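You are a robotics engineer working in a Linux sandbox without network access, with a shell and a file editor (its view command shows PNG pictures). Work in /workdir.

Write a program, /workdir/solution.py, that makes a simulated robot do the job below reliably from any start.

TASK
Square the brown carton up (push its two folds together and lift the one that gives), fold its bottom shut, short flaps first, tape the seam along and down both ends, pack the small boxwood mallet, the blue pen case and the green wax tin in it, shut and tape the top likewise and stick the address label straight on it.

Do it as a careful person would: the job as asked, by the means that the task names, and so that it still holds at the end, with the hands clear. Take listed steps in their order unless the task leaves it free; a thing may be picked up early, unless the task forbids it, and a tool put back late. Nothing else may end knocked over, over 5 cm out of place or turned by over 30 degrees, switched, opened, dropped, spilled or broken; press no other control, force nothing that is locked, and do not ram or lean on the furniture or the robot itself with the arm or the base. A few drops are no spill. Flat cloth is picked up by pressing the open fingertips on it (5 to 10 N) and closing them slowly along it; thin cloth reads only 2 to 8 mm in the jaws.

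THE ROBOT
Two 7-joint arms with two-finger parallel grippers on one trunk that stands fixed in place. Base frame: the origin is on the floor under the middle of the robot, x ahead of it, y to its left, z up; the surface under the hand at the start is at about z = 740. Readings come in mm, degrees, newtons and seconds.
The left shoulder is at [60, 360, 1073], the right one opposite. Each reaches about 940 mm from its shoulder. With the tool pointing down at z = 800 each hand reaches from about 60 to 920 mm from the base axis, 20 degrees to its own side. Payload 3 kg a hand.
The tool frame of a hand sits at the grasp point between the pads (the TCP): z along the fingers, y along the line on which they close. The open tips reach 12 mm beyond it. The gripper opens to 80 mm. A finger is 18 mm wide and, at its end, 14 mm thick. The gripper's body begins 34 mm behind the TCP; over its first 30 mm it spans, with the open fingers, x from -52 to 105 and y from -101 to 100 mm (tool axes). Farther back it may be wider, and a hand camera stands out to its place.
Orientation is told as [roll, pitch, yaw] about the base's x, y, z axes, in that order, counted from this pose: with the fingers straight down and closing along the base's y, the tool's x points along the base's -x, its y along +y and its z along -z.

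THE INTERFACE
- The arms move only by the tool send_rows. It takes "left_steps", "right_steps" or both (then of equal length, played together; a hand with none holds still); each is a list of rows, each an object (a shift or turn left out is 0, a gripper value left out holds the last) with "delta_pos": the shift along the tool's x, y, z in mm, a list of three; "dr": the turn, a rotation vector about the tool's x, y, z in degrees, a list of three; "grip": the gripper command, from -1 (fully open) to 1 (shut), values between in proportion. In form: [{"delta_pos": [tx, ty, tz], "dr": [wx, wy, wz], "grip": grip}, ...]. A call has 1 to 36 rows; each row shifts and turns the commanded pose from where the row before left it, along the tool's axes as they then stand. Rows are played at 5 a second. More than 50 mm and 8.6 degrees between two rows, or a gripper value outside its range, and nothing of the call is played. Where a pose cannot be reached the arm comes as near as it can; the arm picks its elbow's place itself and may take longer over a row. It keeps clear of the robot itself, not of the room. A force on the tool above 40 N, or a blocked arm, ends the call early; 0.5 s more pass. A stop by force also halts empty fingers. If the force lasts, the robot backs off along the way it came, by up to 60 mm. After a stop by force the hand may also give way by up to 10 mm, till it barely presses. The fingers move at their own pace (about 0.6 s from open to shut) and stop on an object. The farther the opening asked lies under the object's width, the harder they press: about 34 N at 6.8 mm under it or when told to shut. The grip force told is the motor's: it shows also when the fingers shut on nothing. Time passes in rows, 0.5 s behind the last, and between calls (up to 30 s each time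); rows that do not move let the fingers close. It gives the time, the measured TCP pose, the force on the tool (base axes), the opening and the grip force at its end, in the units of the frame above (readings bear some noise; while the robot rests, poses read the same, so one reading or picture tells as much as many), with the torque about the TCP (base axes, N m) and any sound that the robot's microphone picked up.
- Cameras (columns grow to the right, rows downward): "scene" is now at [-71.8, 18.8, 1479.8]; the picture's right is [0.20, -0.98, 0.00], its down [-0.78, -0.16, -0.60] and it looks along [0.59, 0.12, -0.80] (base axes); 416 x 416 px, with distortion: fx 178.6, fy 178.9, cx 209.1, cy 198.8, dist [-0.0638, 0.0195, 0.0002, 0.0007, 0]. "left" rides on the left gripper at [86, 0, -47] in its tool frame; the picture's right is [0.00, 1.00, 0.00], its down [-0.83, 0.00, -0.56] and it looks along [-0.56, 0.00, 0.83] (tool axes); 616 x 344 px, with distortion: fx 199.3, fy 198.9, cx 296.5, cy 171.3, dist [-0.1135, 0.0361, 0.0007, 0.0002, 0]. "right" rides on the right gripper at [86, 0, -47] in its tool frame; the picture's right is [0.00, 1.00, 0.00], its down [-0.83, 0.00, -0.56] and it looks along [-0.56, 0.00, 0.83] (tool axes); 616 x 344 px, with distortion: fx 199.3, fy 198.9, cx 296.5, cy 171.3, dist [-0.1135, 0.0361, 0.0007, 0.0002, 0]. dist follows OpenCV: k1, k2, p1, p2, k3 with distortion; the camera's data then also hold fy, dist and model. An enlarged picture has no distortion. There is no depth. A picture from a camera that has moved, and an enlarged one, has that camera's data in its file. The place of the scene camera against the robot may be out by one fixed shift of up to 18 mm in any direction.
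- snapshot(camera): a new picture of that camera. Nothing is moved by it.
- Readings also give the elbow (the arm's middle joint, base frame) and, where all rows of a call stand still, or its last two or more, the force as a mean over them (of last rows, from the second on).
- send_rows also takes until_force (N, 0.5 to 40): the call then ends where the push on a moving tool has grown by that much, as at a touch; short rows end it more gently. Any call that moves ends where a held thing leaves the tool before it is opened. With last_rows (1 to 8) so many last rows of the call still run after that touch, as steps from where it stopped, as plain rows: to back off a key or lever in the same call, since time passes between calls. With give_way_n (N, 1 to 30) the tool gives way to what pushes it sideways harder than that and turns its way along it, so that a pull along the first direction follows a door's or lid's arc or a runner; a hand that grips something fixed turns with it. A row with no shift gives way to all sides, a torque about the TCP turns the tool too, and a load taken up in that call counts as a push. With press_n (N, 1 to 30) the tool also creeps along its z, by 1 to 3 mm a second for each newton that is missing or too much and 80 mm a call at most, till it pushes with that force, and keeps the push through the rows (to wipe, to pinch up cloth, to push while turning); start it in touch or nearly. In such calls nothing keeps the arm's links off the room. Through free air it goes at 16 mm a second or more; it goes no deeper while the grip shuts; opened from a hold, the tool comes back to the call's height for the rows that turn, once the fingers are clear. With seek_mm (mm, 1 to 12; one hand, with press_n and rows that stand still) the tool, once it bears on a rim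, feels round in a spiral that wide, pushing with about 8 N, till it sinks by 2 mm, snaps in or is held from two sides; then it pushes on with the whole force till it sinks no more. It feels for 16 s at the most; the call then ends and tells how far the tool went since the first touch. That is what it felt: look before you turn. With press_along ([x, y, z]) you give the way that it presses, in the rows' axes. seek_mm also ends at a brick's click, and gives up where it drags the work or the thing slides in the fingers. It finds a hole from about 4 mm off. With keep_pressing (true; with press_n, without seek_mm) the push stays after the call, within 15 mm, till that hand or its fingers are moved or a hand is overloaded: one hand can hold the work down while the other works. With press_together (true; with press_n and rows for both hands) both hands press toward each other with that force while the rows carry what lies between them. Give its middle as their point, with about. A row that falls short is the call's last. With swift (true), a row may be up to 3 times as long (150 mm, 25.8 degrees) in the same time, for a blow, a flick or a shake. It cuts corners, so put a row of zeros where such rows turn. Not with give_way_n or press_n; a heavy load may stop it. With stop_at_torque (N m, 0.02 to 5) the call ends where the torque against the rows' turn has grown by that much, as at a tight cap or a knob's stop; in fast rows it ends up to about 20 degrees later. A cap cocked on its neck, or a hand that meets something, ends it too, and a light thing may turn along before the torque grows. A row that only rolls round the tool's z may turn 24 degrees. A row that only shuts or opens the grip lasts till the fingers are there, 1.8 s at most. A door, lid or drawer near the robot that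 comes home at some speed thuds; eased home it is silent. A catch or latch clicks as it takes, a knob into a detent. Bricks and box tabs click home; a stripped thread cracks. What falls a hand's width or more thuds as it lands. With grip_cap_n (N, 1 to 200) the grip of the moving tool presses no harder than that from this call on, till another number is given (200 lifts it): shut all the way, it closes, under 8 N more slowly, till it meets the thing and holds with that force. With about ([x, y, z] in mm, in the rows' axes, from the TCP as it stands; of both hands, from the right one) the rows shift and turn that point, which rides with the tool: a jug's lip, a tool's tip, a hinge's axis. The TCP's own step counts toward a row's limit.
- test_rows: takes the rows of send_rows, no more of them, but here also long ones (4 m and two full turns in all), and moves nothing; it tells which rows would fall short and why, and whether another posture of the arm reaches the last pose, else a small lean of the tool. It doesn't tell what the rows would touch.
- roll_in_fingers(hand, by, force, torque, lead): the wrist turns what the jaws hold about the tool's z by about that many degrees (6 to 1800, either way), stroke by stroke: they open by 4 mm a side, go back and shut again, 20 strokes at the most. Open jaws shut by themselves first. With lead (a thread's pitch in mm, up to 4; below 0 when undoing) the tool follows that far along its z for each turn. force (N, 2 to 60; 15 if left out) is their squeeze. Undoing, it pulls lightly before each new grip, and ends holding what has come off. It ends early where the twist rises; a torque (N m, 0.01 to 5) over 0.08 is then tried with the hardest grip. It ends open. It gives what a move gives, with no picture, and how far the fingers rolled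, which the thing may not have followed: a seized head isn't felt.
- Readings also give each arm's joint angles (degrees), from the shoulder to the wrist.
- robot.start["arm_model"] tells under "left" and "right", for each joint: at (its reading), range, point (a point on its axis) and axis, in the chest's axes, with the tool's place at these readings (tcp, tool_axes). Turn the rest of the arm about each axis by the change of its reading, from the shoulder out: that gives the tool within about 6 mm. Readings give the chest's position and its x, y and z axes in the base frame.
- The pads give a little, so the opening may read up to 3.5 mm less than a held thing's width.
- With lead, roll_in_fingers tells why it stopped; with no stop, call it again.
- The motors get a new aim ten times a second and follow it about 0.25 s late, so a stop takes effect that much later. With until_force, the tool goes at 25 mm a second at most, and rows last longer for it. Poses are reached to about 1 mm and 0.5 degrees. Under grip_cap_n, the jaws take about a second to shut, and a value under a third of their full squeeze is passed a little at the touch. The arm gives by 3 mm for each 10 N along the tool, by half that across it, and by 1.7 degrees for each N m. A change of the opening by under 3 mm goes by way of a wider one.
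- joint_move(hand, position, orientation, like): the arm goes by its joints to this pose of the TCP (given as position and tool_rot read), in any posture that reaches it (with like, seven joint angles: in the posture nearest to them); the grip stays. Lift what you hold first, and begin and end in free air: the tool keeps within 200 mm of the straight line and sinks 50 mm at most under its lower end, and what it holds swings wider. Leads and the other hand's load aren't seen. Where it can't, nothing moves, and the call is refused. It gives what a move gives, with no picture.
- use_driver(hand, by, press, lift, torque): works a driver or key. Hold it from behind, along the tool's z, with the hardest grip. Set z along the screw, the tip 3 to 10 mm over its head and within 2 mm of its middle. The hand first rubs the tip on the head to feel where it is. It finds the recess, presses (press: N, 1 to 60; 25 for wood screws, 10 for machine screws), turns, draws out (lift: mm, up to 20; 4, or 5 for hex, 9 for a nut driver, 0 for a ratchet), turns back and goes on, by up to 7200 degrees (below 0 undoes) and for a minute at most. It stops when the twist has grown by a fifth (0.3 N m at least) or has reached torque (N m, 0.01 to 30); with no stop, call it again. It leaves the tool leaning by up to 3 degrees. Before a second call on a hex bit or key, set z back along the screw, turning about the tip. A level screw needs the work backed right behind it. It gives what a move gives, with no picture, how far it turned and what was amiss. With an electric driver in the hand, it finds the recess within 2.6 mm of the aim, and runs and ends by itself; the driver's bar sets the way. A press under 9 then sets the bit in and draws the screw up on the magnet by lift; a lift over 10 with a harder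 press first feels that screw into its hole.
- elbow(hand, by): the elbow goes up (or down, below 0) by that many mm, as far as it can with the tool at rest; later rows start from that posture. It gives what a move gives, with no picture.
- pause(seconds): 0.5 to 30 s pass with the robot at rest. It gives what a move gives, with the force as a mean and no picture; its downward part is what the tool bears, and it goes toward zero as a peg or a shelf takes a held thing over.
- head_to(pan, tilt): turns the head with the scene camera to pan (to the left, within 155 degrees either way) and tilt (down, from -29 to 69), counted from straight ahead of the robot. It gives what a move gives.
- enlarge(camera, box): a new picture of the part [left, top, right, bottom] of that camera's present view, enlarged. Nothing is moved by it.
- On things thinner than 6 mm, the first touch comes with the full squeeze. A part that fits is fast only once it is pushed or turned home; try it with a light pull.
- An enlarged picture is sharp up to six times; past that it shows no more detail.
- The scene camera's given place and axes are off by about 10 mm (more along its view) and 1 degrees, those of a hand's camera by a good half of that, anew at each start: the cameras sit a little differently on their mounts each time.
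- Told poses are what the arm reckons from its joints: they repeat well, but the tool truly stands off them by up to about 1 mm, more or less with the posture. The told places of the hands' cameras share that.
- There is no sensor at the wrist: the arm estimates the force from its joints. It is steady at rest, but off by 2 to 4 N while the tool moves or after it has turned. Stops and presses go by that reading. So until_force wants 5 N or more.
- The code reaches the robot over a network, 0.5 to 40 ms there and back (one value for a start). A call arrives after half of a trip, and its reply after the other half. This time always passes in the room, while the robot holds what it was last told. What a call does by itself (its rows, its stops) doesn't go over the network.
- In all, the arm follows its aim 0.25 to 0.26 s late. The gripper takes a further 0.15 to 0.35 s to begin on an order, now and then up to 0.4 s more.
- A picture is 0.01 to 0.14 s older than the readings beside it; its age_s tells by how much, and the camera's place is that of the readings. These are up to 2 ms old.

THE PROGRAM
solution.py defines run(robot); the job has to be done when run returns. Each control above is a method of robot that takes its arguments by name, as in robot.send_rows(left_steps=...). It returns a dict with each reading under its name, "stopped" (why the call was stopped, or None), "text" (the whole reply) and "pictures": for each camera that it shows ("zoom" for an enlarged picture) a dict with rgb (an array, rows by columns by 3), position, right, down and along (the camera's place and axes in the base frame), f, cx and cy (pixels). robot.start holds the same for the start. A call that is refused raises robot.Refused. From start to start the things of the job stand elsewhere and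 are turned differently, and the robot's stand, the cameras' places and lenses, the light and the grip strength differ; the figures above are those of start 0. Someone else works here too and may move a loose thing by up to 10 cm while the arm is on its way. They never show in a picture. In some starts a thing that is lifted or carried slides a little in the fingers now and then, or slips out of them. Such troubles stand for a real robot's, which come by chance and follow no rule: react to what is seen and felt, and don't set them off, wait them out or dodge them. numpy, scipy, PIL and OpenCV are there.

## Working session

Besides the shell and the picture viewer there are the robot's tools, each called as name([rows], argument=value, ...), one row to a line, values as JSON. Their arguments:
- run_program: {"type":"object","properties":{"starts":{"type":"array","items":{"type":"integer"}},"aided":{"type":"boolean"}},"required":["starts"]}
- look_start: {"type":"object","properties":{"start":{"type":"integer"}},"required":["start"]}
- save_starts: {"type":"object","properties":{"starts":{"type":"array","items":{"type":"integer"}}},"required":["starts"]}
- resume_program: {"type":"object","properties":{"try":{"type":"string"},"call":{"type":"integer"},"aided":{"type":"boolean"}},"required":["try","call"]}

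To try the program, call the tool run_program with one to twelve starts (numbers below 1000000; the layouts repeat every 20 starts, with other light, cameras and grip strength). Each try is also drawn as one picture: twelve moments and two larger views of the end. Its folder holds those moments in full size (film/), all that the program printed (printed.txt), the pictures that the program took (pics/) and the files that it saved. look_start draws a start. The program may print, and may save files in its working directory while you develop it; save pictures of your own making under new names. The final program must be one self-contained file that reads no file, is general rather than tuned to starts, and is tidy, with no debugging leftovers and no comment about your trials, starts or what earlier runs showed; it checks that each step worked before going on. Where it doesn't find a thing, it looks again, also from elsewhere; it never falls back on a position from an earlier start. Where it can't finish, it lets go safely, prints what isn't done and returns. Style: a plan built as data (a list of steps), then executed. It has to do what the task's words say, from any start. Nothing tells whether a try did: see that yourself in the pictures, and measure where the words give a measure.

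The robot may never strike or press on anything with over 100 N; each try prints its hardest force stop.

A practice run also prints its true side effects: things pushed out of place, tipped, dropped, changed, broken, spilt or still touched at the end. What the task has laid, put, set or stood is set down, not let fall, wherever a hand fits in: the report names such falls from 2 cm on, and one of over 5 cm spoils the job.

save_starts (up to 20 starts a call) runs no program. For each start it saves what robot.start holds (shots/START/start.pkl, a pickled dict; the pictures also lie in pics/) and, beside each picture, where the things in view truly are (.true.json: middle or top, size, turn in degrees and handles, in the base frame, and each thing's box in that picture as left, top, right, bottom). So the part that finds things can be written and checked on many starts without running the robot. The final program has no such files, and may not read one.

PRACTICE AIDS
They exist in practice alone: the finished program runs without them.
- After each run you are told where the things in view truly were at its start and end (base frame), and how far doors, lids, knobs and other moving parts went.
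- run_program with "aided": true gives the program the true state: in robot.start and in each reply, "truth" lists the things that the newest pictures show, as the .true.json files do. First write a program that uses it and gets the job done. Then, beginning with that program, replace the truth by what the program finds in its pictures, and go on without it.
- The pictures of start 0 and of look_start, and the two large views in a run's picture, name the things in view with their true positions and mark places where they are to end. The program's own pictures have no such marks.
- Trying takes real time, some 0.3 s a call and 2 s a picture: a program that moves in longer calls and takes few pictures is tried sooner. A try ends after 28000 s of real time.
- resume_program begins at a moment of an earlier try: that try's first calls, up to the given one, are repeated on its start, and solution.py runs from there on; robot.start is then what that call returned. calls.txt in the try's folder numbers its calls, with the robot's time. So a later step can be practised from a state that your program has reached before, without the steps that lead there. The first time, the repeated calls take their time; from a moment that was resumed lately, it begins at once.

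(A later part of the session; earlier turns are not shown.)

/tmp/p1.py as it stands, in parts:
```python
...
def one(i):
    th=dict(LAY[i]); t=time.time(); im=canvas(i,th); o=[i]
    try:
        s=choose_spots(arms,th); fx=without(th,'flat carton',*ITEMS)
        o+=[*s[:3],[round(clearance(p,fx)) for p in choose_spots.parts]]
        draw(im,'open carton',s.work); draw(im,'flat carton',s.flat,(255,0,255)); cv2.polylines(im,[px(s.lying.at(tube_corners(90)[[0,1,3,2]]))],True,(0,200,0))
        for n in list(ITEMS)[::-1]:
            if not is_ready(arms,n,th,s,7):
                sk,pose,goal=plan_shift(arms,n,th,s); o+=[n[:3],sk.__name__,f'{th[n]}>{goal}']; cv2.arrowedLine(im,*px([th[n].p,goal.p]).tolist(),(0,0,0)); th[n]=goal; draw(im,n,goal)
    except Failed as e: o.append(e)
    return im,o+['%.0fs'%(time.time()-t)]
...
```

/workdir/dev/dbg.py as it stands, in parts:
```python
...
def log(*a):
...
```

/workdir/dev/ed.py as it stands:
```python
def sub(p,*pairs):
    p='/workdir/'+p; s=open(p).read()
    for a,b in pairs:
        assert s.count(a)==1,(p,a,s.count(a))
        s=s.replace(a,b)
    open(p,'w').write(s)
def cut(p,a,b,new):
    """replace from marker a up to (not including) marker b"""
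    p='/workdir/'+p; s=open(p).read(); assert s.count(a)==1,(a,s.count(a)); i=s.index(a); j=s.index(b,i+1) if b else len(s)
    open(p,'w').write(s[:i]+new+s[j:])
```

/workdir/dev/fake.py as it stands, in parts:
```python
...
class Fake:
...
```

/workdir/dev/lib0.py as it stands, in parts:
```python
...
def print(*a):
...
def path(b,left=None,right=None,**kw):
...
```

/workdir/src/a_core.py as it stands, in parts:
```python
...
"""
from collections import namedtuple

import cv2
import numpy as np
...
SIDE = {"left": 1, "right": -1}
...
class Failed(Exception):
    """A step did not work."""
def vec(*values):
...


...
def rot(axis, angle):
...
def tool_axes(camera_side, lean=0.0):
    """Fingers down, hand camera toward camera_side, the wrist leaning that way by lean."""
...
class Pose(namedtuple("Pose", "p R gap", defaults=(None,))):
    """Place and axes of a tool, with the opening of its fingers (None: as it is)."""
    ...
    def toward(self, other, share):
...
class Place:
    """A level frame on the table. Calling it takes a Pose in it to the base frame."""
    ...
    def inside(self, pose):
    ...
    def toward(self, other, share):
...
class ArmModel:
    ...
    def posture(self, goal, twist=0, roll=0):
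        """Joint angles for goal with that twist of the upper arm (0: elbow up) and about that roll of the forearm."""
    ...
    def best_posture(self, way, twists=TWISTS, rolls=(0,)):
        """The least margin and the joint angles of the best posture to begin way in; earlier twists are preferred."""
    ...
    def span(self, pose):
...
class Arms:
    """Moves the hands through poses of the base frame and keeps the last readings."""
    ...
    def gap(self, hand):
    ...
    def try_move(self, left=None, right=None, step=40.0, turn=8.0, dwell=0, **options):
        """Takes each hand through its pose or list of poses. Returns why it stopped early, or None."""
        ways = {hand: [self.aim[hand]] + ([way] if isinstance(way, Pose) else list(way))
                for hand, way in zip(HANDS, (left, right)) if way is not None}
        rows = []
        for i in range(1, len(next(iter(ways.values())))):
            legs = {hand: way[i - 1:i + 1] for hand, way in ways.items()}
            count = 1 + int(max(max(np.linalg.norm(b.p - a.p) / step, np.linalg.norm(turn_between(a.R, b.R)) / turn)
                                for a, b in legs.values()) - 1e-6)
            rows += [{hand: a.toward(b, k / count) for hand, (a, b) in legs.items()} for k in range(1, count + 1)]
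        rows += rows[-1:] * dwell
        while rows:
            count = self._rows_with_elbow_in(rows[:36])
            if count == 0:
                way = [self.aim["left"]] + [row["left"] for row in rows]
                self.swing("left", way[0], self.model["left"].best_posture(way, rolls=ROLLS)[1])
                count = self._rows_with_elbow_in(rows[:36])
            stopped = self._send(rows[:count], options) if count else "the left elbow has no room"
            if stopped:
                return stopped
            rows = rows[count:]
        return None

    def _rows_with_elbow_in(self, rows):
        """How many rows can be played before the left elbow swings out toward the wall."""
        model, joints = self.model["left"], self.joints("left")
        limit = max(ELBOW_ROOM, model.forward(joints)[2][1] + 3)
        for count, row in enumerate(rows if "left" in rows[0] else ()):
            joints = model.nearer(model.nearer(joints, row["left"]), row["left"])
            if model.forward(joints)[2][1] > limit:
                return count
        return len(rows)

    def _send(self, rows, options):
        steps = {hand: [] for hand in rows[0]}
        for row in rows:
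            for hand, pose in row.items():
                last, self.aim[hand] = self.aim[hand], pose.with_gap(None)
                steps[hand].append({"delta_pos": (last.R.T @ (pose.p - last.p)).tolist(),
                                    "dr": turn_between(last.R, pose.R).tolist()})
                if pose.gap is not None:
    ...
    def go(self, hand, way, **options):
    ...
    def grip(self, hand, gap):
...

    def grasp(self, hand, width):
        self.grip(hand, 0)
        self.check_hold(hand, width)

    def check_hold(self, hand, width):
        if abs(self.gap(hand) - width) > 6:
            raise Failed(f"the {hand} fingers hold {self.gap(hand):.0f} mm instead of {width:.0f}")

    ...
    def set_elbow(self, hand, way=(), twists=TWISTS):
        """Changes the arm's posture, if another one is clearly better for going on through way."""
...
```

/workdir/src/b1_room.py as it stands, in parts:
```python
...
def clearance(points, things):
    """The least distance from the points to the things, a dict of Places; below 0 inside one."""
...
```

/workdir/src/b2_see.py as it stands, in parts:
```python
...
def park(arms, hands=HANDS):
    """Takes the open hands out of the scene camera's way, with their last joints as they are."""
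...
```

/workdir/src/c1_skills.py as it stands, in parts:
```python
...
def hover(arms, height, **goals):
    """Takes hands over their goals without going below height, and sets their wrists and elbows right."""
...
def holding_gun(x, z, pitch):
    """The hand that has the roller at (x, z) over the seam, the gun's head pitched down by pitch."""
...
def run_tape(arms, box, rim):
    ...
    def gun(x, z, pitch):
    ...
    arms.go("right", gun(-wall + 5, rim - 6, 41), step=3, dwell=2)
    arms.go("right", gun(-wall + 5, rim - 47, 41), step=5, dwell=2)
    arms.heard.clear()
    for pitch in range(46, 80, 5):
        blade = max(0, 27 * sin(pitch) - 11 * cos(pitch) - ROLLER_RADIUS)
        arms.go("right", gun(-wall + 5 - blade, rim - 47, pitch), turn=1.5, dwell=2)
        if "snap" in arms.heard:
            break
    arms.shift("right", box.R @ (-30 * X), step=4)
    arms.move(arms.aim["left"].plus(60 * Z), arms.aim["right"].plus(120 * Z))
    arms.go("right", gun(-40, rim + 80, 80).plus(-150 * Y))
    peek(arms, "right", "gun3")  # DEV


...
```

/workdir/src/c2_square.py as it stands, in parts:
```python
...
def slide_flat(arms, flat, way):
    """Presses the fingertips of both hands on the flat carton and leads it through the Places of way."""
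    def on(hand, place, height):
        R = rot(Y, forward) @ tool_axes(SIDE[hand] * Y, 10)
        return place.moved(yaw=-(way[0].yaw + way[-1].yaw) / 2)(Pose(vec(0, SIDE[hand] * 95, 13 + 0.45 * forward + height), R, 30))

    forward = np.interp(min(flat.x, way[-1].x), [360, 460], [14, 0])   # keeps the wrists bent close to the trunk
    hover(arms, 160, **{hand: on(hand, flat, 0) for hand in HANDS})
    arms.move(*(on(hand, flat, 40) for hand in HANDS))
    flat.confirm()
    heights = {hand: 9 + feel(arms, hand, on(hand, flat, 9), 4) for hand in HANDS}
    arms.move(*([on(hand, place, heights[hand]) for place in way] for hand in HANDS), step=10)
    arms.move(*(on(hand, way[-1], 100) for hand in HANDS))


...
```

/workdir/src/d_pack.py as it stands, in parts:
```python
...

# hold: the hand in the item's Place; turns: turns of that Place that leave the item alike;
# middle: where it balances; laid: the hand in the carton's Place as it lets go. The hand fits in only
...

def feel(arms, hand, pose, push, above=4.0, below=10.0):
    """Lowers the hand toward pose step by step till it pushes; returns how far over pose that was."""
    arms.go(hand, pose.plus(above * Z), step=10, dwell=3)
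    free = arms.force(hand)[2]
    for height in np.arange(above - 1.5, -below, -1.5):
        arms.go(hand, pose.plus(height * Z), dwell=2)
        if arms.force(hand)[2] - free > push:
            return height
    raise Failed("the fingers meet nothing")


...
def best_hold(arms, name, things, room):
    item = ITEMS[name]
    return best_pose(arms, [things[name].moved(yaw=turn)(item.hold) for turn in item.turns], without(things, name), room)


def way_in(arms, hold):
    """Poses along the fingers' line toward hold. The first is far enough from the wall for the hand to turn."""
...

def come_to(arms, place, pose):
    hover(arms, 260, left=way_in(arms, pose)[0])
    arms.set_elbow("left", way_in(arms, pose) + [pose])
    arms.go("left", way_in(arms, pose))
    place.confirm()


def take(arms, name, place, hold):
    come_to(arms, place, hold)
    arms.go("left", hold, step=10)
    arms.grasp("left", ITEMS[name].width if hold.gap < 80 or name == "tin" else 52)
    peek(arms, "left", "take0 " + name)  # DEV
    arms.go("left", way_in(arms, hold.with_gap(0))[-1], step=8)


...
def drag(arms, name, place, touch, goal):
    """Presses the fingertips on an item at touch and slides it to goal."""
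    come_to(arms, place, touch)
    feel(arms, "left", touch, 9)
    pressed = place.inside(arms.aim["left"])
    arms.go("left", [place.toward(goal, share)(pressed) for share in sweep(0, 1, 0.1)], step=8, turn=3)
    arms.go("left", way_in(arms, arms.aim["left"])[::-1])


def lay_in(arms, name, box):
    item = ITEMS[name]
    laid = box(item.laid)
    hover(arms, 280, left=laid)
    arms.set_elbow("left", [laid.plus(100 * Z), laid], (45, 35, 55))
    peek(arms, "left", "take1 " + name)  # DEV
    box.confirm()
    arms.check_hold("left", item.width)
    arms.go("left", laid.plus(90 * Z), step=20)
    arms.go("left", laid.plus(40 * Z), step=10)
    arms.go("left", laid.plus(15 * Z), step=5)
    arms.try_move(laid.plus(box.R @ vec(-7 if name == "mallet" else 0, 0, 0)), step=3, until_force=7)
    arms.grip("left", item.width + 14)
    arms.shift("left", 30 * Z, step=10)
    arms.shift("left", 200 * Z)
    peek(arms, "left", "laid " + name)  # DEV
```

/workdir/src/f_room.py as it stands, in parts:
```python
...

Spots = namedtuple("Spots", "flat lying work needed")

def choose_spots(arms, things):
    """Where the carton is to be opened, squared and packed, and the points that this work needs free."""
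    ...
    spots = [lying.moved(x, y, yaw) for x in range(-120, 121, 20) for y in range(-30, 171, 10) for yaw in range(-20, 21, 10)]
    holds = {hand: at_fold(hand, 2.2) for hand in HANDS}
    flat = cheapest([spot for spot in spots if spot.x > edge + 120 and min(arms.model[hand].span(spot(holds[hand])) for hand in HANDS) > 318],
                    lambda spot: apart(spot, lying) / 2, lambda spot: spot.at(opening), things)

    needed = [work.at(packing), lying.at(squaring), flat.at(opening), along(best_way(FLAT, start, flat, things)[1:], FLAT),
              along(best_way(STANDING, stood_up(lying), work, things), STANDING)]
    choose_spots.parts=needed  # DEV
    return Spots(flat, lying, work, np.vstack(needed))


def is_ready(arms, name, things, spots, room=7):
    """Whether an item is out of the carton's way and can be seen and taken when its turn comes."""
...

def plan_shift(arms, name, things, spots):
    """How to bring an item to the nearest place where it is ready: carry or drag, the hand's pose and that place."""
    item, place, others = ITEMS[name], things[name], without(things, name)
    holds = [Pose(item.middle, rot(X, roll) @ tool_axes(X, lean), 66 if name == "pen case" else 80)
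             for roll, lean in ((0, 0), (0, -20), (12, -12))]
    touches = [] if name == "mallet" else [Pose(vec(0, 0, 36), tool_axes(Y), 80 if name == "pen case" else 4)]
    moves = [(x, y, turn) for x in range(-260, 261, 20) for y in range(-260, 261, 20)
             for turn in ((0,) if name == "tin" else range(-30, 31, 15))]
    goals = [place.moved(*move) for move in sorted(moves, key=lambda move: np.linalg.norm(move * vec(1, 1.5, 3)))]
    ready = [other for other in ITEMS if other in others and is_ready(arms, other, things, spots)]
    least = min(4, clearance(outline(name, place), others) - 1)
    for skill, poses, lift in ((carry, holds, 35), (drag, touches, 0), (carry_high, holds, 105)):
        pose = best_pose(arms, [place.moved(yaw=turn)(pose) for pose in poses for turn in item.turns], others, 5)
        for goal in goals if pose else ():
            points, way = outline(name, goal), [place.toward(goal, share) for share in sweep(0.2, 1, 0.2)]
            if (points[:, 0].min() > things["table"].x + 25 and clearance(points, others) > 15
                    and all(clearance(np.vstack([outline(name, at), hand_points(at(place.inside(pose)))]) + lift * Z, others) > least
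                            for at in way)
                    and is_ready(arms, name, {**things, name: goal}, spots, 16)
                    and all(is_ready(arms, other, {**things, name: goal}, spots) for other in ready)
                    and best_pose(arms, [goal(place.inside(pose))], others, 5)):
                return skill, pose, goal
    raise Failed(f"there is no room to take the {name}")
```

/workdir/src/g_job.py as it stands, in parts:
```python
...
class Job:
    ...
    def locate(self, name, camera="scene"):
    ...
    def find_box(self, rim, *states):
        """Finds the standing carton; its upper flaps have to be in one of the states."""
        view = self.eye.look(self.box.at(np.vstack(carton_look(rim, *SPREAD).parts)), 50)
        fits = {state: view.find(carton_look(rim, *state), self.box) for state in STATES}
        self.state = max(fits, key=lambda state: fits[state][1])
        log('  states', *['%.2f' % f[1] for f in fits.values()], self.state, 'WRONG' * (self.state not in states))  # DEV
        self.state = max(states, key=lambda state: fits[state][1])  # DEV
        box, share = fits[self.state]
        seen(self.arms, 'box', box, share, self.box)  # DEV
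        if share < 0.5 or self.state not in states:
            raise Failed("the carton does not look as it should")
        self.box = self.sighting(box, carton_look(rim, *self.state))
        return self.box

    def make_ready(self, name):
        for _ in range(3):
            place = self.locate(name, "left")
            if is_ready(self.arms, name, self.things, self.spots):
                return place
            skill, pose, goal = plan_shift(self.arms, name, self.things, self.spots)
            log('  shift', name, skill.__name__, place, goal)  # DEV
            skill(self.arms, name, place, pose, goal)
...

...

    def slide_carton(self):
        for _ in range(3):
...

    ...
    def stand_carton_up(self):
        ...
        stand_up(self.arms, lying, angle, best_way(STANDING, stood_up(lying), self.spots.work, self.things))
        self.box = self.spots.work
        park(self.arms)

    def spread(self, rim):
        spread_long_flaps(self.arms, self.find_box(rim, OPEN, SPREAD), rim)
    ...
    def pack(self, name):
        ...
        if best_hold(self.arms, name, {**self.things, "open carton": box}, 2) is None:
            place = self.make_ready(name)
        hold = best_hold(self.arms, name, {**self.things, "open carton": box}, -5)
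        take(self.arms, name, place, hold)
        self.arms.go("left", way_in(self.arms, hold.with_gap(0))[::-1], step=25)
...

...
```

```bash
cd /workdir && python3 - <<'E'
import sys; sys.path.insert(0,'dev')
from ed import *
cut('src/d_pack.py','# hold: the hand in','def feel','''# holds: poses of the hand in the item's Place, the first being the one to pack it with; turns: turns of that
# Place that leave the item alike; laid: the hand in the carton's Place as it lets go. The hand fits in only
# along the carton, so the pen case goes in crosswise with the tin on it, and the mallet beside them.
Item = namedtuple("Item", "width holds turns laid")
ITEMS = {
    "pen case": Item(40, [Pose(vec(0, 0, 20), tool_axes(X, lean), 66) for lean in (-23, -12, 0)], (0, 180),
                     Pose(vec(14, 8, 38), tool_axes(Y, -23))),
    "tin": Item(55, [Pose(vec(0, 0, 20), tool_axes(X, lean), 80) for lean in (-5, -20)], range(0, 360, 20),
                Pose(vec(14, -14, 53), tool_axes(Y, -9))),
    "mallet": Item(23, [Pose(vec(25, -1.3, 28.2), rot(X, roll) @ tool_axes(X, 6), 44) for roll in (22, 0)], (0,),
                   Pose(vec(15, 42, 77), rot(X, 20) @ tool_axes(X, -14))),
}


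''')
sub('src/d_pack.py',('(item.hold) for turn','(item.holds[0]) for turn'),('ITEMS[name].width if hold.gap < 80 or name == "tin" else 52','ITEMS[name].width'))
cut('src/f_room.py','    holds = [Pose(item.middle','    touches =','')
sub('src/f_room.py',('((carry, holds, 35), (drag, touches, 0), (carry_high, holds, 105))','((carry, item.holds, 35), (drag, touches, 0), (carry_high, item.holds, 105))'),('for y in range(-260, 261, 20)','for y in range(-260, 401, 20)'))
E
dev/mk /tmp/e.py; time OMP_NUM_THREADS=1 python3 /tmp/p1.py | cut -c1-250
```

```text
0 (450,-70,20) (470,-150,0) (520,-30,8) [15, 20, 15, 24, 47] tin carry (384,210,-0)>(384,230,-0) pen drag (462,256,-88)>(460,316,-88) 9s
1 (550,-160,0) (550,-170,0) (570,-10,0) [66, 27, 20, 21, 85] mal carry (490,253,89)>(491,293,89) tin carry (615,173,0)>(614,273,0) pen carry (698,210,86)>(724,289,86) 5s
2 (360,10,0) (440,-110,0) (490,40,0) [12, 21, 16, 20, 55] mal carry (290,344,78)>(326,419,63) tin carry (431,313,-0)>(411,313,-0) 12s
3 (420,-110,-10) (480,-170,0) (550,-40,0) [23, 53, 23, 20, 78] tin carry_high (653,94,-0)>(556,394,-0) pen drag (526,265,-67)>(472,438,-82) 26s
4 (550,-110,0) (550,-110,0) (570,-10,0) [85, 46, 20, 36, 148] pen drag (682,274,-80)>(641,388,-65) 2s
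5 (470,-90,0) (490,-120,0) (550,-10,0) [21, 27, 29, 23, 69] pen carry (615,201,43)>(604,301,28) 4s
6 (470,-110,0) (490,-140,0) (550,-10,8) [21, 27, 20, 18, 39] tin carry (518,198,-0)>(539,238,-0) pen carry (626,241,-80)>(639,283,-80) 4s
7 (410,-20,-10) (450,-100,0) (500,20,8) [20, 29, 14, 14, 53] mal carry (348,285,93)>(344,365,93) tin carry (541,202,-0)>(501,262,-0) 9s
8 (360,-10,0) (400,-120,0) (470,60,0) [22, 24, 16, 16, 48] there is no room to take the mallet 10s
9 (550,-120,0) (550,-130,0) (570,-10,0) [60, 41, 20, 21, 127] tin carry (607,169,-0)>(589,389,-0) there is no room to take the pen case 13s
10 (550,-130,-20) (550,-130,0) (570,-10,0) [74, 48, 23, 20, 115] pen carry (679,174,1)>(695,355,-14) 6s
11 (340,-80,10) (420,-110,0) (470,60,8) [12, 26, 19, 49, 53] tin carry (627,93,0)>(787,234,0) pen carry (441,261,60)>(412,370,45) 15s
12 (450,-40,-20) (490,-150,0) (550,-10,0) [40, 43, 23, 20, 98] there is no room to take the mallet 7s
13 (450,-70,20) (470,-160,0) (540,-20,0) [12, 21, 15, 24, 36] tin drag (459,176,0)>(418,256,0) 21s
14 (550,-100,-20) (550,-140,0) (570,-10,0) [40, 34, 19, 19, 103] mal carry (500,253,89)>(481,294,89) tin carry (628,184,0)>(567,264,0) 4s
15 (420,-50,-10) (400,-90,0) (480,50,0) [23, 25, 20, 65, 44] tin carry (397,249,-0)>(397,329,-0) pen carry (496,271,72)>(471,448,102) 11s
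16 (450,-130,-20) (450,-160,0) (540,-30,0) [25, 64, 24, 23, 95] tin carry (624,106,-0)>(545,247,-0) pen drag (632,258,85)>(617,320,85) 6s
17 (340,-70,10) (400,-170,0) (530,-10,0) [1, 21, 22, 19, 3] pen drag (522,210,83)>(532,290,83) 12s
18 (450,-60,-20) (490,-110,0) (540,-10,0) [22, 37, 23, 23, 70] pen carry (515,365,-8)>(498,388,-8) 4s
19 (450,-150,-20) (470,-200,0) (560,-60,0) [12, 23, 18, 10, 18] 8s
real	1m34.838s
user	2m58.089s
sys	0m0.261s
```

```bash
cd /workdir && python3 - <<'E'
import sys; sys.path.insert(0,'dev')
from ed import *
sub('src/d_pack.py',('"width holds turns laid"','"widths holds turns laid"'),('Item(40,','Item((40,),'),('Item(55,','Item((55,),'),
('''Item(23, [Pose(vec(25, -1.3, 28.2), rot(X, roll) @ tool_axes(X, 6), 44) for roll in (22, 0)], (0,),''','''Item((23, 52), [Pose(vec(25, -1.3, 28.2), rot(X, roll) @ tool_axes(X, 6), 44) for roll in (22, 0)]
                   + [Pose(vec(-35, 0, 28), rot(X, roll) @ tool_axes(X, -12), 76) for roll in (0, 15)], (0,),'''),
('arms.grasp("left", ITEMS[name].width)','arms.grasp("left", *ITEMS[name].widths)'),('arms.check_hold("left", item.width)','arms.check_hold("left", *item.widths)'),('item.width + 14','item.widths[0] + 14'))
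sub('src/a_core.py',('''    def grasp(self, hand, width):
        self.grip(hand, 0)
        self.check_hold(hand, width)

    def check_hold(self, hand, width):
        if abs(self.gap(hand) - width) > 6:
            raise Failed(f"the {hand} fingers hold {self.gap(hand):.0f} mm instead of {width:.0f}")''','''    def grasp(self, hand, *widths):
        self.grip(hand, 0)
        self.check_hold(hand, *widths)

    def check_hold(self, hand, *widths):
        if all(abs(self.gap(hand) - width) > 6 for width in widths):
            raise Failed(f"the {hand} fingers hold {self.gap(hand):.0f} mm instead of {widths[0]:.0f}")'''),
('from collections import namedtuple\n','from collections import namedtuple\nfrom itertools import permutations\n'))
sub('src/f_room.py',('''    raise Failed(f"there is no room to take the {name}")''','''    return None


def first_shift(arms, names, things, spots):
    """The item to shift first, and how, on the way to having as many of the named ones ready as can be."""
    unready, plans = [name for name in names if not is_ready(arms, name, things, spots)], []
    for order in permutations(reversed(unready)):
        then, shifts, stuck = dict(things), [], 0
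        for name in order:
            if not is_ready(arms, name, then, spots):
                shift = plan_shift(arms, name, then, spots, 16) or plan_shift(arms, name, then, spots, 9)
                if shift:
                    shifts.append((name, *shift))
                    then[name] = shift[-1]
                stuck += shift is None
        plans.append((stuck, shifts[0] if shifts else None))
        if not stuck:
            break
    return min(plans, key=lambda plan: plan[0])[1]'''),
('def plan_shift(arms, name, things, spots):','def plan_shift(arms, name, things, spots, room):'),('name: goal}, spots, 16)','name: goal}, spots, room)'),
('for turn in item.turns], others, 5)','for turn in item.turns], others, room - 11)'),('inside(pose))], others, 5)','inside(pose))], others, room - 11)'),
('least = min(4, clearance','least = min(room - 12, clearance'))
sub('/tmp/p1.py',('''        for n in list(ITEMS)[::-1]:
            if not is_ready(arms,n,th,s,7):
                sk,pose,goal=plan_shift(arms,n,th,s);''','''        for _ in range(5):
            sh=first_shift(arms,ITEMS,th,s)
            if not sh: o+=['STUCK '+n for n in ITEMS if not is_ready(arms,n,th,s)]; break
            if 1:
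                n,sk,pose,goal=sh;'''),("o+=[*s[:3],[round(clearance(p,fx)) for p in choose_spots.parts]]","pass"))
E
dev/mk /tmp/e.py; time OMP_NUM_THREADS=1 python3 /tmp/p1.py 8 9 12 3 17 19 | cut -c1-250
```

```text
Traceback (most recent call last):
  File "<stdin>", line 43, in <module>
  File "/workdir/dev/ed.py", line 2, in sub
    p='/workdir/'+p; s=open(p).read()
                       ~~~~^^^
FileNotFoundError: [Errno 2] No such file or directory: '/workdir//tmp/p1.py'
multiprocessing.pool.RemoteTraceback: 
"""
Traceback (most recent call last):
  File "/tmp/p1.py", line 14, in one
    sk,pose,goal=plan_shift(arms,n,th,s); o+=[n[:3],sk.__name__,f'{th[n]}>{goal}']; cv2.arrowedLine(im,*px([th[n].p,goal.p]).tolist(),(0,0,0)); th[n]=goal; draw(im,n,goal)
                 ~~~~~~~~~~^^^^^^^^^^^^^
TypeError: plan_shift() missing 1 required positional argument: 'room'
"""

The above exception was the direct cause of the following exception:

Traceback (most recent call last):
  File "/tmp/p1.py", line 17, in <module>
    R=Pool(2).map(one,[int(a) for a in sys.argv[1:]] or range(20))
TypeError: plan_shift() missing 1 required positional argument: 'room'

real	0m19.100s
user	0m34.895s
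sys	0m0.132s
```

```bash
cd /workdir && cp /tmp/p1.py dev/p1.py && python3 - <<'E'
import sys; sys.path.insert(0,'dev')
from ed import *
sub('dev/p1.py',('''        for n in list(ITEMS)[::-1]:
            if not is_ready(arms,n,th,s,7):
                sk,pose,goal=plan_shift(arms,n,th,s);''','''        for _ in range(5):
            sh=first_shift(arms,ITEMS,th,s)
            if not sh: o+=['STUCK '+n for n in ITEMS if not is_ready(arms,n,th,s)]; break
            if 1:
                n,sk,pose,goal=sh;'''),("o+=[*s[:3],[round(clearance(p,fx)) for p in choose_spots.parts]]","pass"))
E
time OMP_NUM_THREADS=1 python3 dev/p1.py 8 9 12 3 17 19 | cut -c1-250; ls -d tries/* runs/* 2>/dev/null | tail -14; cat dev/sum dev/views.py
```

```text
8 mal carry (288,272,79)>(337,426,64) pen drag (470,288,-85)>(483,369,-70) 21s
9 tin carry (607,169,-0)>(589,389,-0) pen drag (652,303,-86)>(661,445,-86) 33s
12 mal carry (377,236,85)>(384,316,85) pen drag (572,364,84)>(558,425,84) 15s
3 tin carry_high (653,94,-0)>(556,394,-0) pen drag (526,265,-67)>(472,438,-82) 33s
17 pen drag (522,210,83)>(532,290,83) 14s
19 9s
runs/055_start8
runs/055_start9
runs/056_start0
runs/057_start0
runs/057_start1
runs/057_start2
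runs/057_start3
runs/057_start4
runs/057_start5
runs/057_start6
runs/057_start7
runs/057_start8
runs/057_start9
runs/058_start5
#!/usr/bin/env python3
"""dev/sum RUN [regex] : per start the lines matching regex (default: FAIL and the two before)"""
import sys,glob,re
for d in sorted(glob.glob(f'/workdir/runs/{sys.argv[1]}_start*'),key=lambda d:int(re.findall(r'start(\d+)',d)[0])):
    s=re.findall(r'start(\d+)',d)[0]
    if len(sys.argv)>3 and s not in sys.argv[3:]: continue
    L=[re.sub(r' [a-z][a-z]:-?0\b','',l.rstrip()) for l in open(d+'/log.txt')]
    if len(sys.argv)>2 and sys.argv[2]: out=[l for l in L if re.search(sys.argv[2],l)]
    else: out=[x for i,l in enumerate(L) if l.startswith('FAIL') for x in L[i-1:i+1]] or ['ok '+[l for l in L if l[0].isdigit()][-1].split()[2]]
    for l in out: print(s+':',l.strip()[:230])
import pickle,glob,sys,cv2,numpy as np
sys.path.insert(0,'/workdir')
def views(d):
    out=[]
    with open(d+'/views.pkl','rb') as f:
        while True:
            try: out.append(pickle.load(f))
            except EOFError: return out
def runs(n): return sorted(glob.glob(f'/workdir/runs/{n}_start*'),key=lambda d:int(d.split('start')[-1]))
def sheet(ims,cols,name='m',size=None):
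    ims=[np.clip(i,0,255).astype(np.uint8) for i in ims]
    ims=[np.dstack([i]*3) if i.ndim==2 else i for i in ims]
    if size: ims=[cv2.resize(i,(size,size*i.shape[0]//i.shape[1]),interpolation=cv2.INTER_AREA) for i in ims]
    ims+=[ims[0]*0]*(-len(ims)%cols)
    cv2.imwrite(f'/workdir/view/{name}.png',np.vstack([np.hstack(ims[i:i+cols]) for i in range(0,len(ims),cols)])[:,:,::-1])
from solution import *
NAMES={'pen case':('blue pen case',0),'tin':('green wax tin',0),'mallet':('small boxwood mallet',90),'feeder':('address label',90),'gun':('blue tape gun',0)}
TAGS={'blue pen case':'pen case','green wax tin':'tin','small boxwood mallet':'mallet','label feeder':'feeder','blue tape gun':'gun','brown carton':'flat carton'}
def places(t):
    o={k:Place(*t[n]['centre'][:2],t[n]['yaw']+d) for k,(n,d) in NAMES.items() if n in t}
    if 'inside' in t: o['flat carton']=Place(*t['inside']['top'][:2],t['inside']['yaw']+90).moved(45,-85)
    if 'brown carton' in t: o['flat carton']=Place(*t['brown carton']['centre'][:2],t['brown carton']['yaw']+90).moved(0,-85)
    if 'leaflet' in t: o['leaflet']=Place(*t['leaflet']['centre'][:2],t['leaflet']['yaw']+90).moved(-96.5)
    return o
def overlay(v,parts,k=1,im=None):
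    im=cv2.resize(v.picture['rgb'],None,fx=k,fy=k,interpolation=cv2.INTER_CUBIC) if im is None else im
    P=[v.pixels(p) for p in parts]; w,n=outline_of(P,v.shape)
    for p in w@np.vstack(P): cv2.circle(im,tuple(np.round((p+.5)*k-.5).astype(int).tolist()),1,(255,0,0),-1)
    return im
np.set_printoptions(precision=2,suppress=True,linewidth=200)
def table_colour(d):
    import json
    f=sorted(glob.glob(d+'/pics/*_scene.png'))
    f=[x for x in f if not x.endswith('000_scene.png')][0]
    c=json.load(open(f[:-4]+'.json')); c['rgb']=cv2.imread(f)[:,:,::-1].copy()
    return colour_of_table(c,(420, 820), (-480, 480))
def view_of(d,i=-1): x=views(d)[i]; return View(x['picture'],x['error'],table_colour(d))
real	1m6.615s
user	1m55.172s
sys	0m0.187s
```

```bash
cd /workdir && python3 - <<'E'
import sys; sys.path.insert(0,'dev')
from ed import *
cut('src/g_job.py','    def make_ready','    def slide_carton','''    def make_ready(self, names):
        """Shifts the named items till each is out of the carton's way and can be taken."""
        for _ in range(2 * len(names)):
            places = {name: self.locate(name, "left") for name in names}
            shift = first_shift(self.arms, names, self.things, self.spots)
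            if not shift:
                break
            name, skill, pose, goal = shift
            log('  shift', name, skill.__name__, places[name], goal)  # DEV
            skill(self.arms, name, places[name], pose, goal)
            self.things[name] = goal
            park(self.arms, ["left"])

    def make_room(self):
        self.spots = choose_spots(self.arms, self.things)
        log('  spots', *self.spots[:3])  # DEV
        self.make_ready(ITEMS)

''')
sub('src/g_job.py',('''            place = self.make_ready(name)
''','''            self.make_ready([name])
            place = self.locate(name, "left")
'''),('''        self.box = self.spots.work
        park(self.arms)

    def spread''','''        self.box, self.spots = self.spots.work, self.spots._replace(needed=self.spots.packing)
        park(self.arms)

    def spread'''),
('''        self.state = max(fits, key=lambda state: fits[state][1])
        log('  states', *['%.2f' % f[1] for f in fits.values()], self.state, 'WRONG' * (self.state not in states))  # DEV
        self.state = max(states, key=lambda state: fits[state][1])  # DEV
        box, share = fits[self.state]
''','''        self.state = max(states, key=lambda state: fits[state][1])
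        box, share = fits[self.state]
        log('  states', *['%.2f' % f[1] for f in fits.values()], self.state, '%.2f' % (share - max(f[1] for f in fits.values())))  # DEV
'''),('if share < 0.5 or self.state not in states:','if share < max(0.45, *(other - 0.12 for _, other in fits.values())):'))
sub('src/f_room.py',('"flat lying work needed"','"flat lying work packing needed"'),('Spots(flat, lying, work, np.vstack','Spots(flat, lying, work, needed[0], np.vstack'))
E
time dev/dry 0 2 3 8 9 11 12 15 17 18
```

```text
0 (450,-70,20) (470,-150,0) (520,-30,8) 726s | sliflacar/slide_flat gap=4@11 | sliflacar/feel gap=4@5 | tapbot/run_tape rJ4=1@35 | taptop/run_tape rleaflet=15@8 rJ4=1@35
2 (360,10,0) (440,-110,0) (490,40,0) 712s | makroo/come_to lJ7=2@1 | sliflacar/feel gap=17@5 | sliflacar/slide_flat gap=11@11
3 (420,-110,-10) (480,-170,0) (550,-40,0) 733s | makroo/drag elbow=-22@5 | sliflacar/slide_flat gap=4@11 | tapbot/run_tape rJ4=3@35 | taptop/run_tape rJ4=3@35
8 (360,-10,0) (400,-120,0) (470,60,0) 725s
9 (550,-120,0) (550,-130,0) (570,-10,0) 719s | makroo/drag lHfeeder=2@5 elbow=-11@5 lHtable=3@5
11 (340,-80,10) (420,-110,0) (470,60,8) 726s | makroo/set_down lHfeeder=4@5 | sprlontop/park elbow=4@6 | pacpencas/take lHfeeder=4@4 | taptop/run_tape rJ4=3@35
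12 (450,-40,-20) (490,-150,0) (550,-10,0) 728s | makroo/drag elbow=4@5
15 (420,-50,-10) (400,-90,0) (480,50,0) 712s | sliflacar/feel gap=12@5 | sliflacar/slide_flat gap=11@11 | taptop/run_tape rleaflet=15@8
17 (340,-70,10) (400,-170,0) (530,-10,0) 709s | sliflacar/slide_flat gap=9@11 | tapbot/run_tape rJ4=2@35 | taptop/run_tape rleaflet=13@8 rHleaflet=5@8 rJ4=2@35
18 (450,-60,-20) (490,-110,0) (540,-10,0) 697s | sliflacar/slide_flat gap=6@11
real	3m4.513s
user	5m54.730s
sys	0m0.363s
```

```bash
cd /workdir && python3 - <<'E'
import sys; sys.path.insert(0,'dev')
from ed import *
sub('src/c2_square.py',('tool_axes(SIDE[hand] * Y, 10)','tool_axes(SIDE[hand] * Y, 14)'),('13 + 0.45','14 + 0.45'),('[360, 460], [14, 0]','[360, 480], [18, 0]'))
E
ONLY=zz V="make room" dev/dry 3 | tail -12; python3 - <<'E'
import sys; sys.path[:0]=['/workdir','/workdir/dev']
from plot import *
from fake import Fake
arms=Arms(Fake()); m=arms.model['right']
for w in((540,-20,0),(520,-30,8),(500,20,8),(530,-10,0),(550,-40,0),(550,-10,0),(470,60,8),(470,60,0)):
    p=Place(*w)(holding_gun(-146,57,41)); print(w,round(m.span(p)),[round(m.posture(Place(*w)(holding_gun(x,z,a)))[3],1) for x,z,a in((-141,183,41),(-131,140,41),(-161,140,46),(-161,260,46),(-165,140,56),(-165,260,56))])
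E
dev/sum 057 run_tape 0 | tail -12 | cut -c1-170
```

```text
drag+5 l[485 397 772] [-14 20 7 149 -12 11 -164] 505
drag+5 l[483 403 772] [-15 20 7 149 -12 11 -165] 508
drag+5 l[481 409 772] [-16 20 7 149 -12 11 -167] 511
drag+5 l[479 415 772] [-17 20 7 150 -13 11 -168] 514
drag+5 l[478 420 772] [-18 20 7 150 -13 11 -169] 517
drag+5 l[476 426 772] [-19 20 7 150 -13 11 -170] 520
drag+5 l[474 432 772] [-20 20 7 150 -13 11 -171] 522
drag+5 l[472 438 772] [-21 20 7 150 -13 10 -172] 525
drag+6 l[472 375 1002] [-23 -19 21 149 9 49 -180] 484
park+6 l[472 375 1035] [-22 -22 20 146 9 55 -181] 476
park+6 l[420 350 1120] [-18 -37 16 145 10 71 -190] 443
3 (420,-110,-10) (480,-170,0) (550,-40,0) 52s | makroo/drag elbow=-22@5
(540, -20, 0) 279 [np.float64(168.6), np.float64(166.1), np.float64(169.2), np.float64(168.3), np.float64(166.6), np.float64(165.0)]
(520, -30, 8) 272 [np.float64(170.4), np.float64(167.3), np.float64(170.9), np.float64(171.1), np.float64(168.0), np.float64(167.3)]
(500, 20, 8) 276 [np.float64(169.5), np.float64(166.8), np.float64(170.1), np.float64(169.6), np.float64(167.3), np.float64(166.1)]
(530, -10, 0) 275 [np.float64(169.0), np.float64(166.7), np.float64(169.7), np.float64(168.5), np.float64(167.2), np.float64(165.3)]
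(550, -40, 0) 279 [np.float64(168.9), np.float64(166.2), np.float64(169.5), np.float64(168.9), np.float64(166.8), np.float64(165.4)]
(550, -10, 0) 293 [np.float64(166.1), np.float64(163.8), np.float64(166.8), np.float64(165.9), np.float64(164.2), np.float64(162.6)]
(470, 60, 8) 275 [np.float64(168.8), np.float64(166.6), np.float64(169.5), np.float64(168.1), np.float64(167.1), np.float64(165.0)]
(470, 60, 0) 276 [np.float64(166.9), np.float64(165.7), np.float64(167.8), np.float64(164.5), np.float64(166.0), np.float64(162.3)]
0: 154 run_tape t325 l[458,-20,967] F[1,-1,0] g61 rF[3,1,8] C[540,66,876]y179t90
0: 155 run_tape t326 l[437,0,1017] F[1,-1,0] g61 rF[2,0,9]
0: 157 run_tape t332 l[561,55,959] F[3,-1,0] g80 rF[2,2,11] C[540,65,876]y179t90
0: 158 run_tape t334 l[562,40,944] F[-1,-1,14] g80 rF[3,2,8]
0: 159 run_tape t339 lF[0,-1,14] r[306,-18,1085] F[2,1,7] g22 heard: rip, rip, rip
0: 160 run_tape t342 lF[0,-1,14] r[285,-18,1069] F[2,0,0] g22
0: 161 run_tape t343 lF[3,-2,13] r[294,-18,1066] F[-4,1,-1] g22 C[541,65,876]y179t90 heard: rip
0: 162 run_tape t346 lF[4,-2,13] r[294,-18,1026] F[-2,2,2] g22 heard: rip
0: 163 run_tape t348 lF[4,-1,13] r[307,-18,1035] F[-2,1,-2] g22 heard: snap
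0: 164 run_tape t350 lF[4,-2,12] r[278,-17,1036] F[3,1,-1] g22
0: 165 run_tape t352 l[562,40,997] F[3,-1,-2] g80 r[279,-17,1155] F[2,0,0] g22 C[541,66,876]y179t90
0: 166 run_tape t354 r[503,-172,1193] F[3,1,0] g22
```

```bash
cd /workdir && python3 - <<'E'
import sys; sys.path.insert(0,'dev')
from ed import *
sub('src/a_core.py',('if count == 0:','if count < min(3, len(rows)):'),('[2][1] + 3)','[2][1] + 1.5)'))
sub('src/c1_skills.py',('arms.shift("right", box.R @ (-30 * X), step=4)','arms.go("right", gun(-wall - 22 - blade, rim - 47, max(pitch, 56)), step=4)'))
sub('src/d_pack.py',('''def come_to(arms, place, pose):
    hover(arms, 260, left=way_in(arms, pose)[0])
    arms.set_elbow("left", way_in(arms, pose) + [pose])
''','''def whole_way(arms, place, pose, goal):
    """In to pose, along with the item from place to goal, and out again."""
    over = [place.toward(goal, share)(place.inside(pose)) for share in (0, 0.5, 1)]
    return way_in(arms, pose) + over + way_in(arms, over[-1])[:0:-1]


def come_to(arms, place, pose, goal):
    hover(arms, 260, left=way_in(arms, pose)[0])
    arms.set_elbow("left", whole_way(arms, place, pose, goal))
'''),('''def take(arms, name, place, hold):
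    come_to(arms, place, hold)''','''def take(arms, name, place, hold, goal):
    come_to(arms, place, hold, goal)'''),('come_to(arms, place, touch)','come_to(arms, place, touch, goal)'))
s=open('src/d_pack.py').read().replace('    take(arms, name, place, hold)\n','    take(arms, name, place, hold, goal)\n'); open('src/d_pack.py','w').write(s)
sub('src/g_job.py',('take(self.arms, name, place, hold)','take(self.arms, name, place, hold, place)'))
sub('src/f_room.py',('inside(pose))], others, room - 11)):','inside(pose))], others, room - 11)\n                    and arms.model["left"].best_posture(whole_way(arms, place, pose, goal))[0] > 2):'))
E
time dev/dry 0 2 3 9 12 15 
```

```text
0 (450,-70,20) (470,-150,0) (520,-30,8) 718s | tapbot/run_tape rJ4=3@25 | taptop/run_tape rleaflet=15@8
2 (360,10,0) (440,-110,0) (490,40,0) 715s | makroo/come_to lJ7=2@1
3 (420,-110,-10) (480,-170,0) (550,-40,0) 725s
9 (550,-120,0) (550,-130,0) (570,-10,0) 722s | makroo/drag lHfeeder=2@5 lHtable=3@5
12 (450,-40,-20) (490,-150,0) (550,-10,0) 728s
15 (420,-50,-10) (400,-90,0) (480,50,0) 708s | sliflacar/slide_flat gap=17@11 | taptop/run_tape rleaflet=15@8
real	2m28.643s
user	4m21.824s
sys	0m0.337s
```

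```bash
cd /workdir && dev/mk /tmp/e.py
```

```text
(no output)
```

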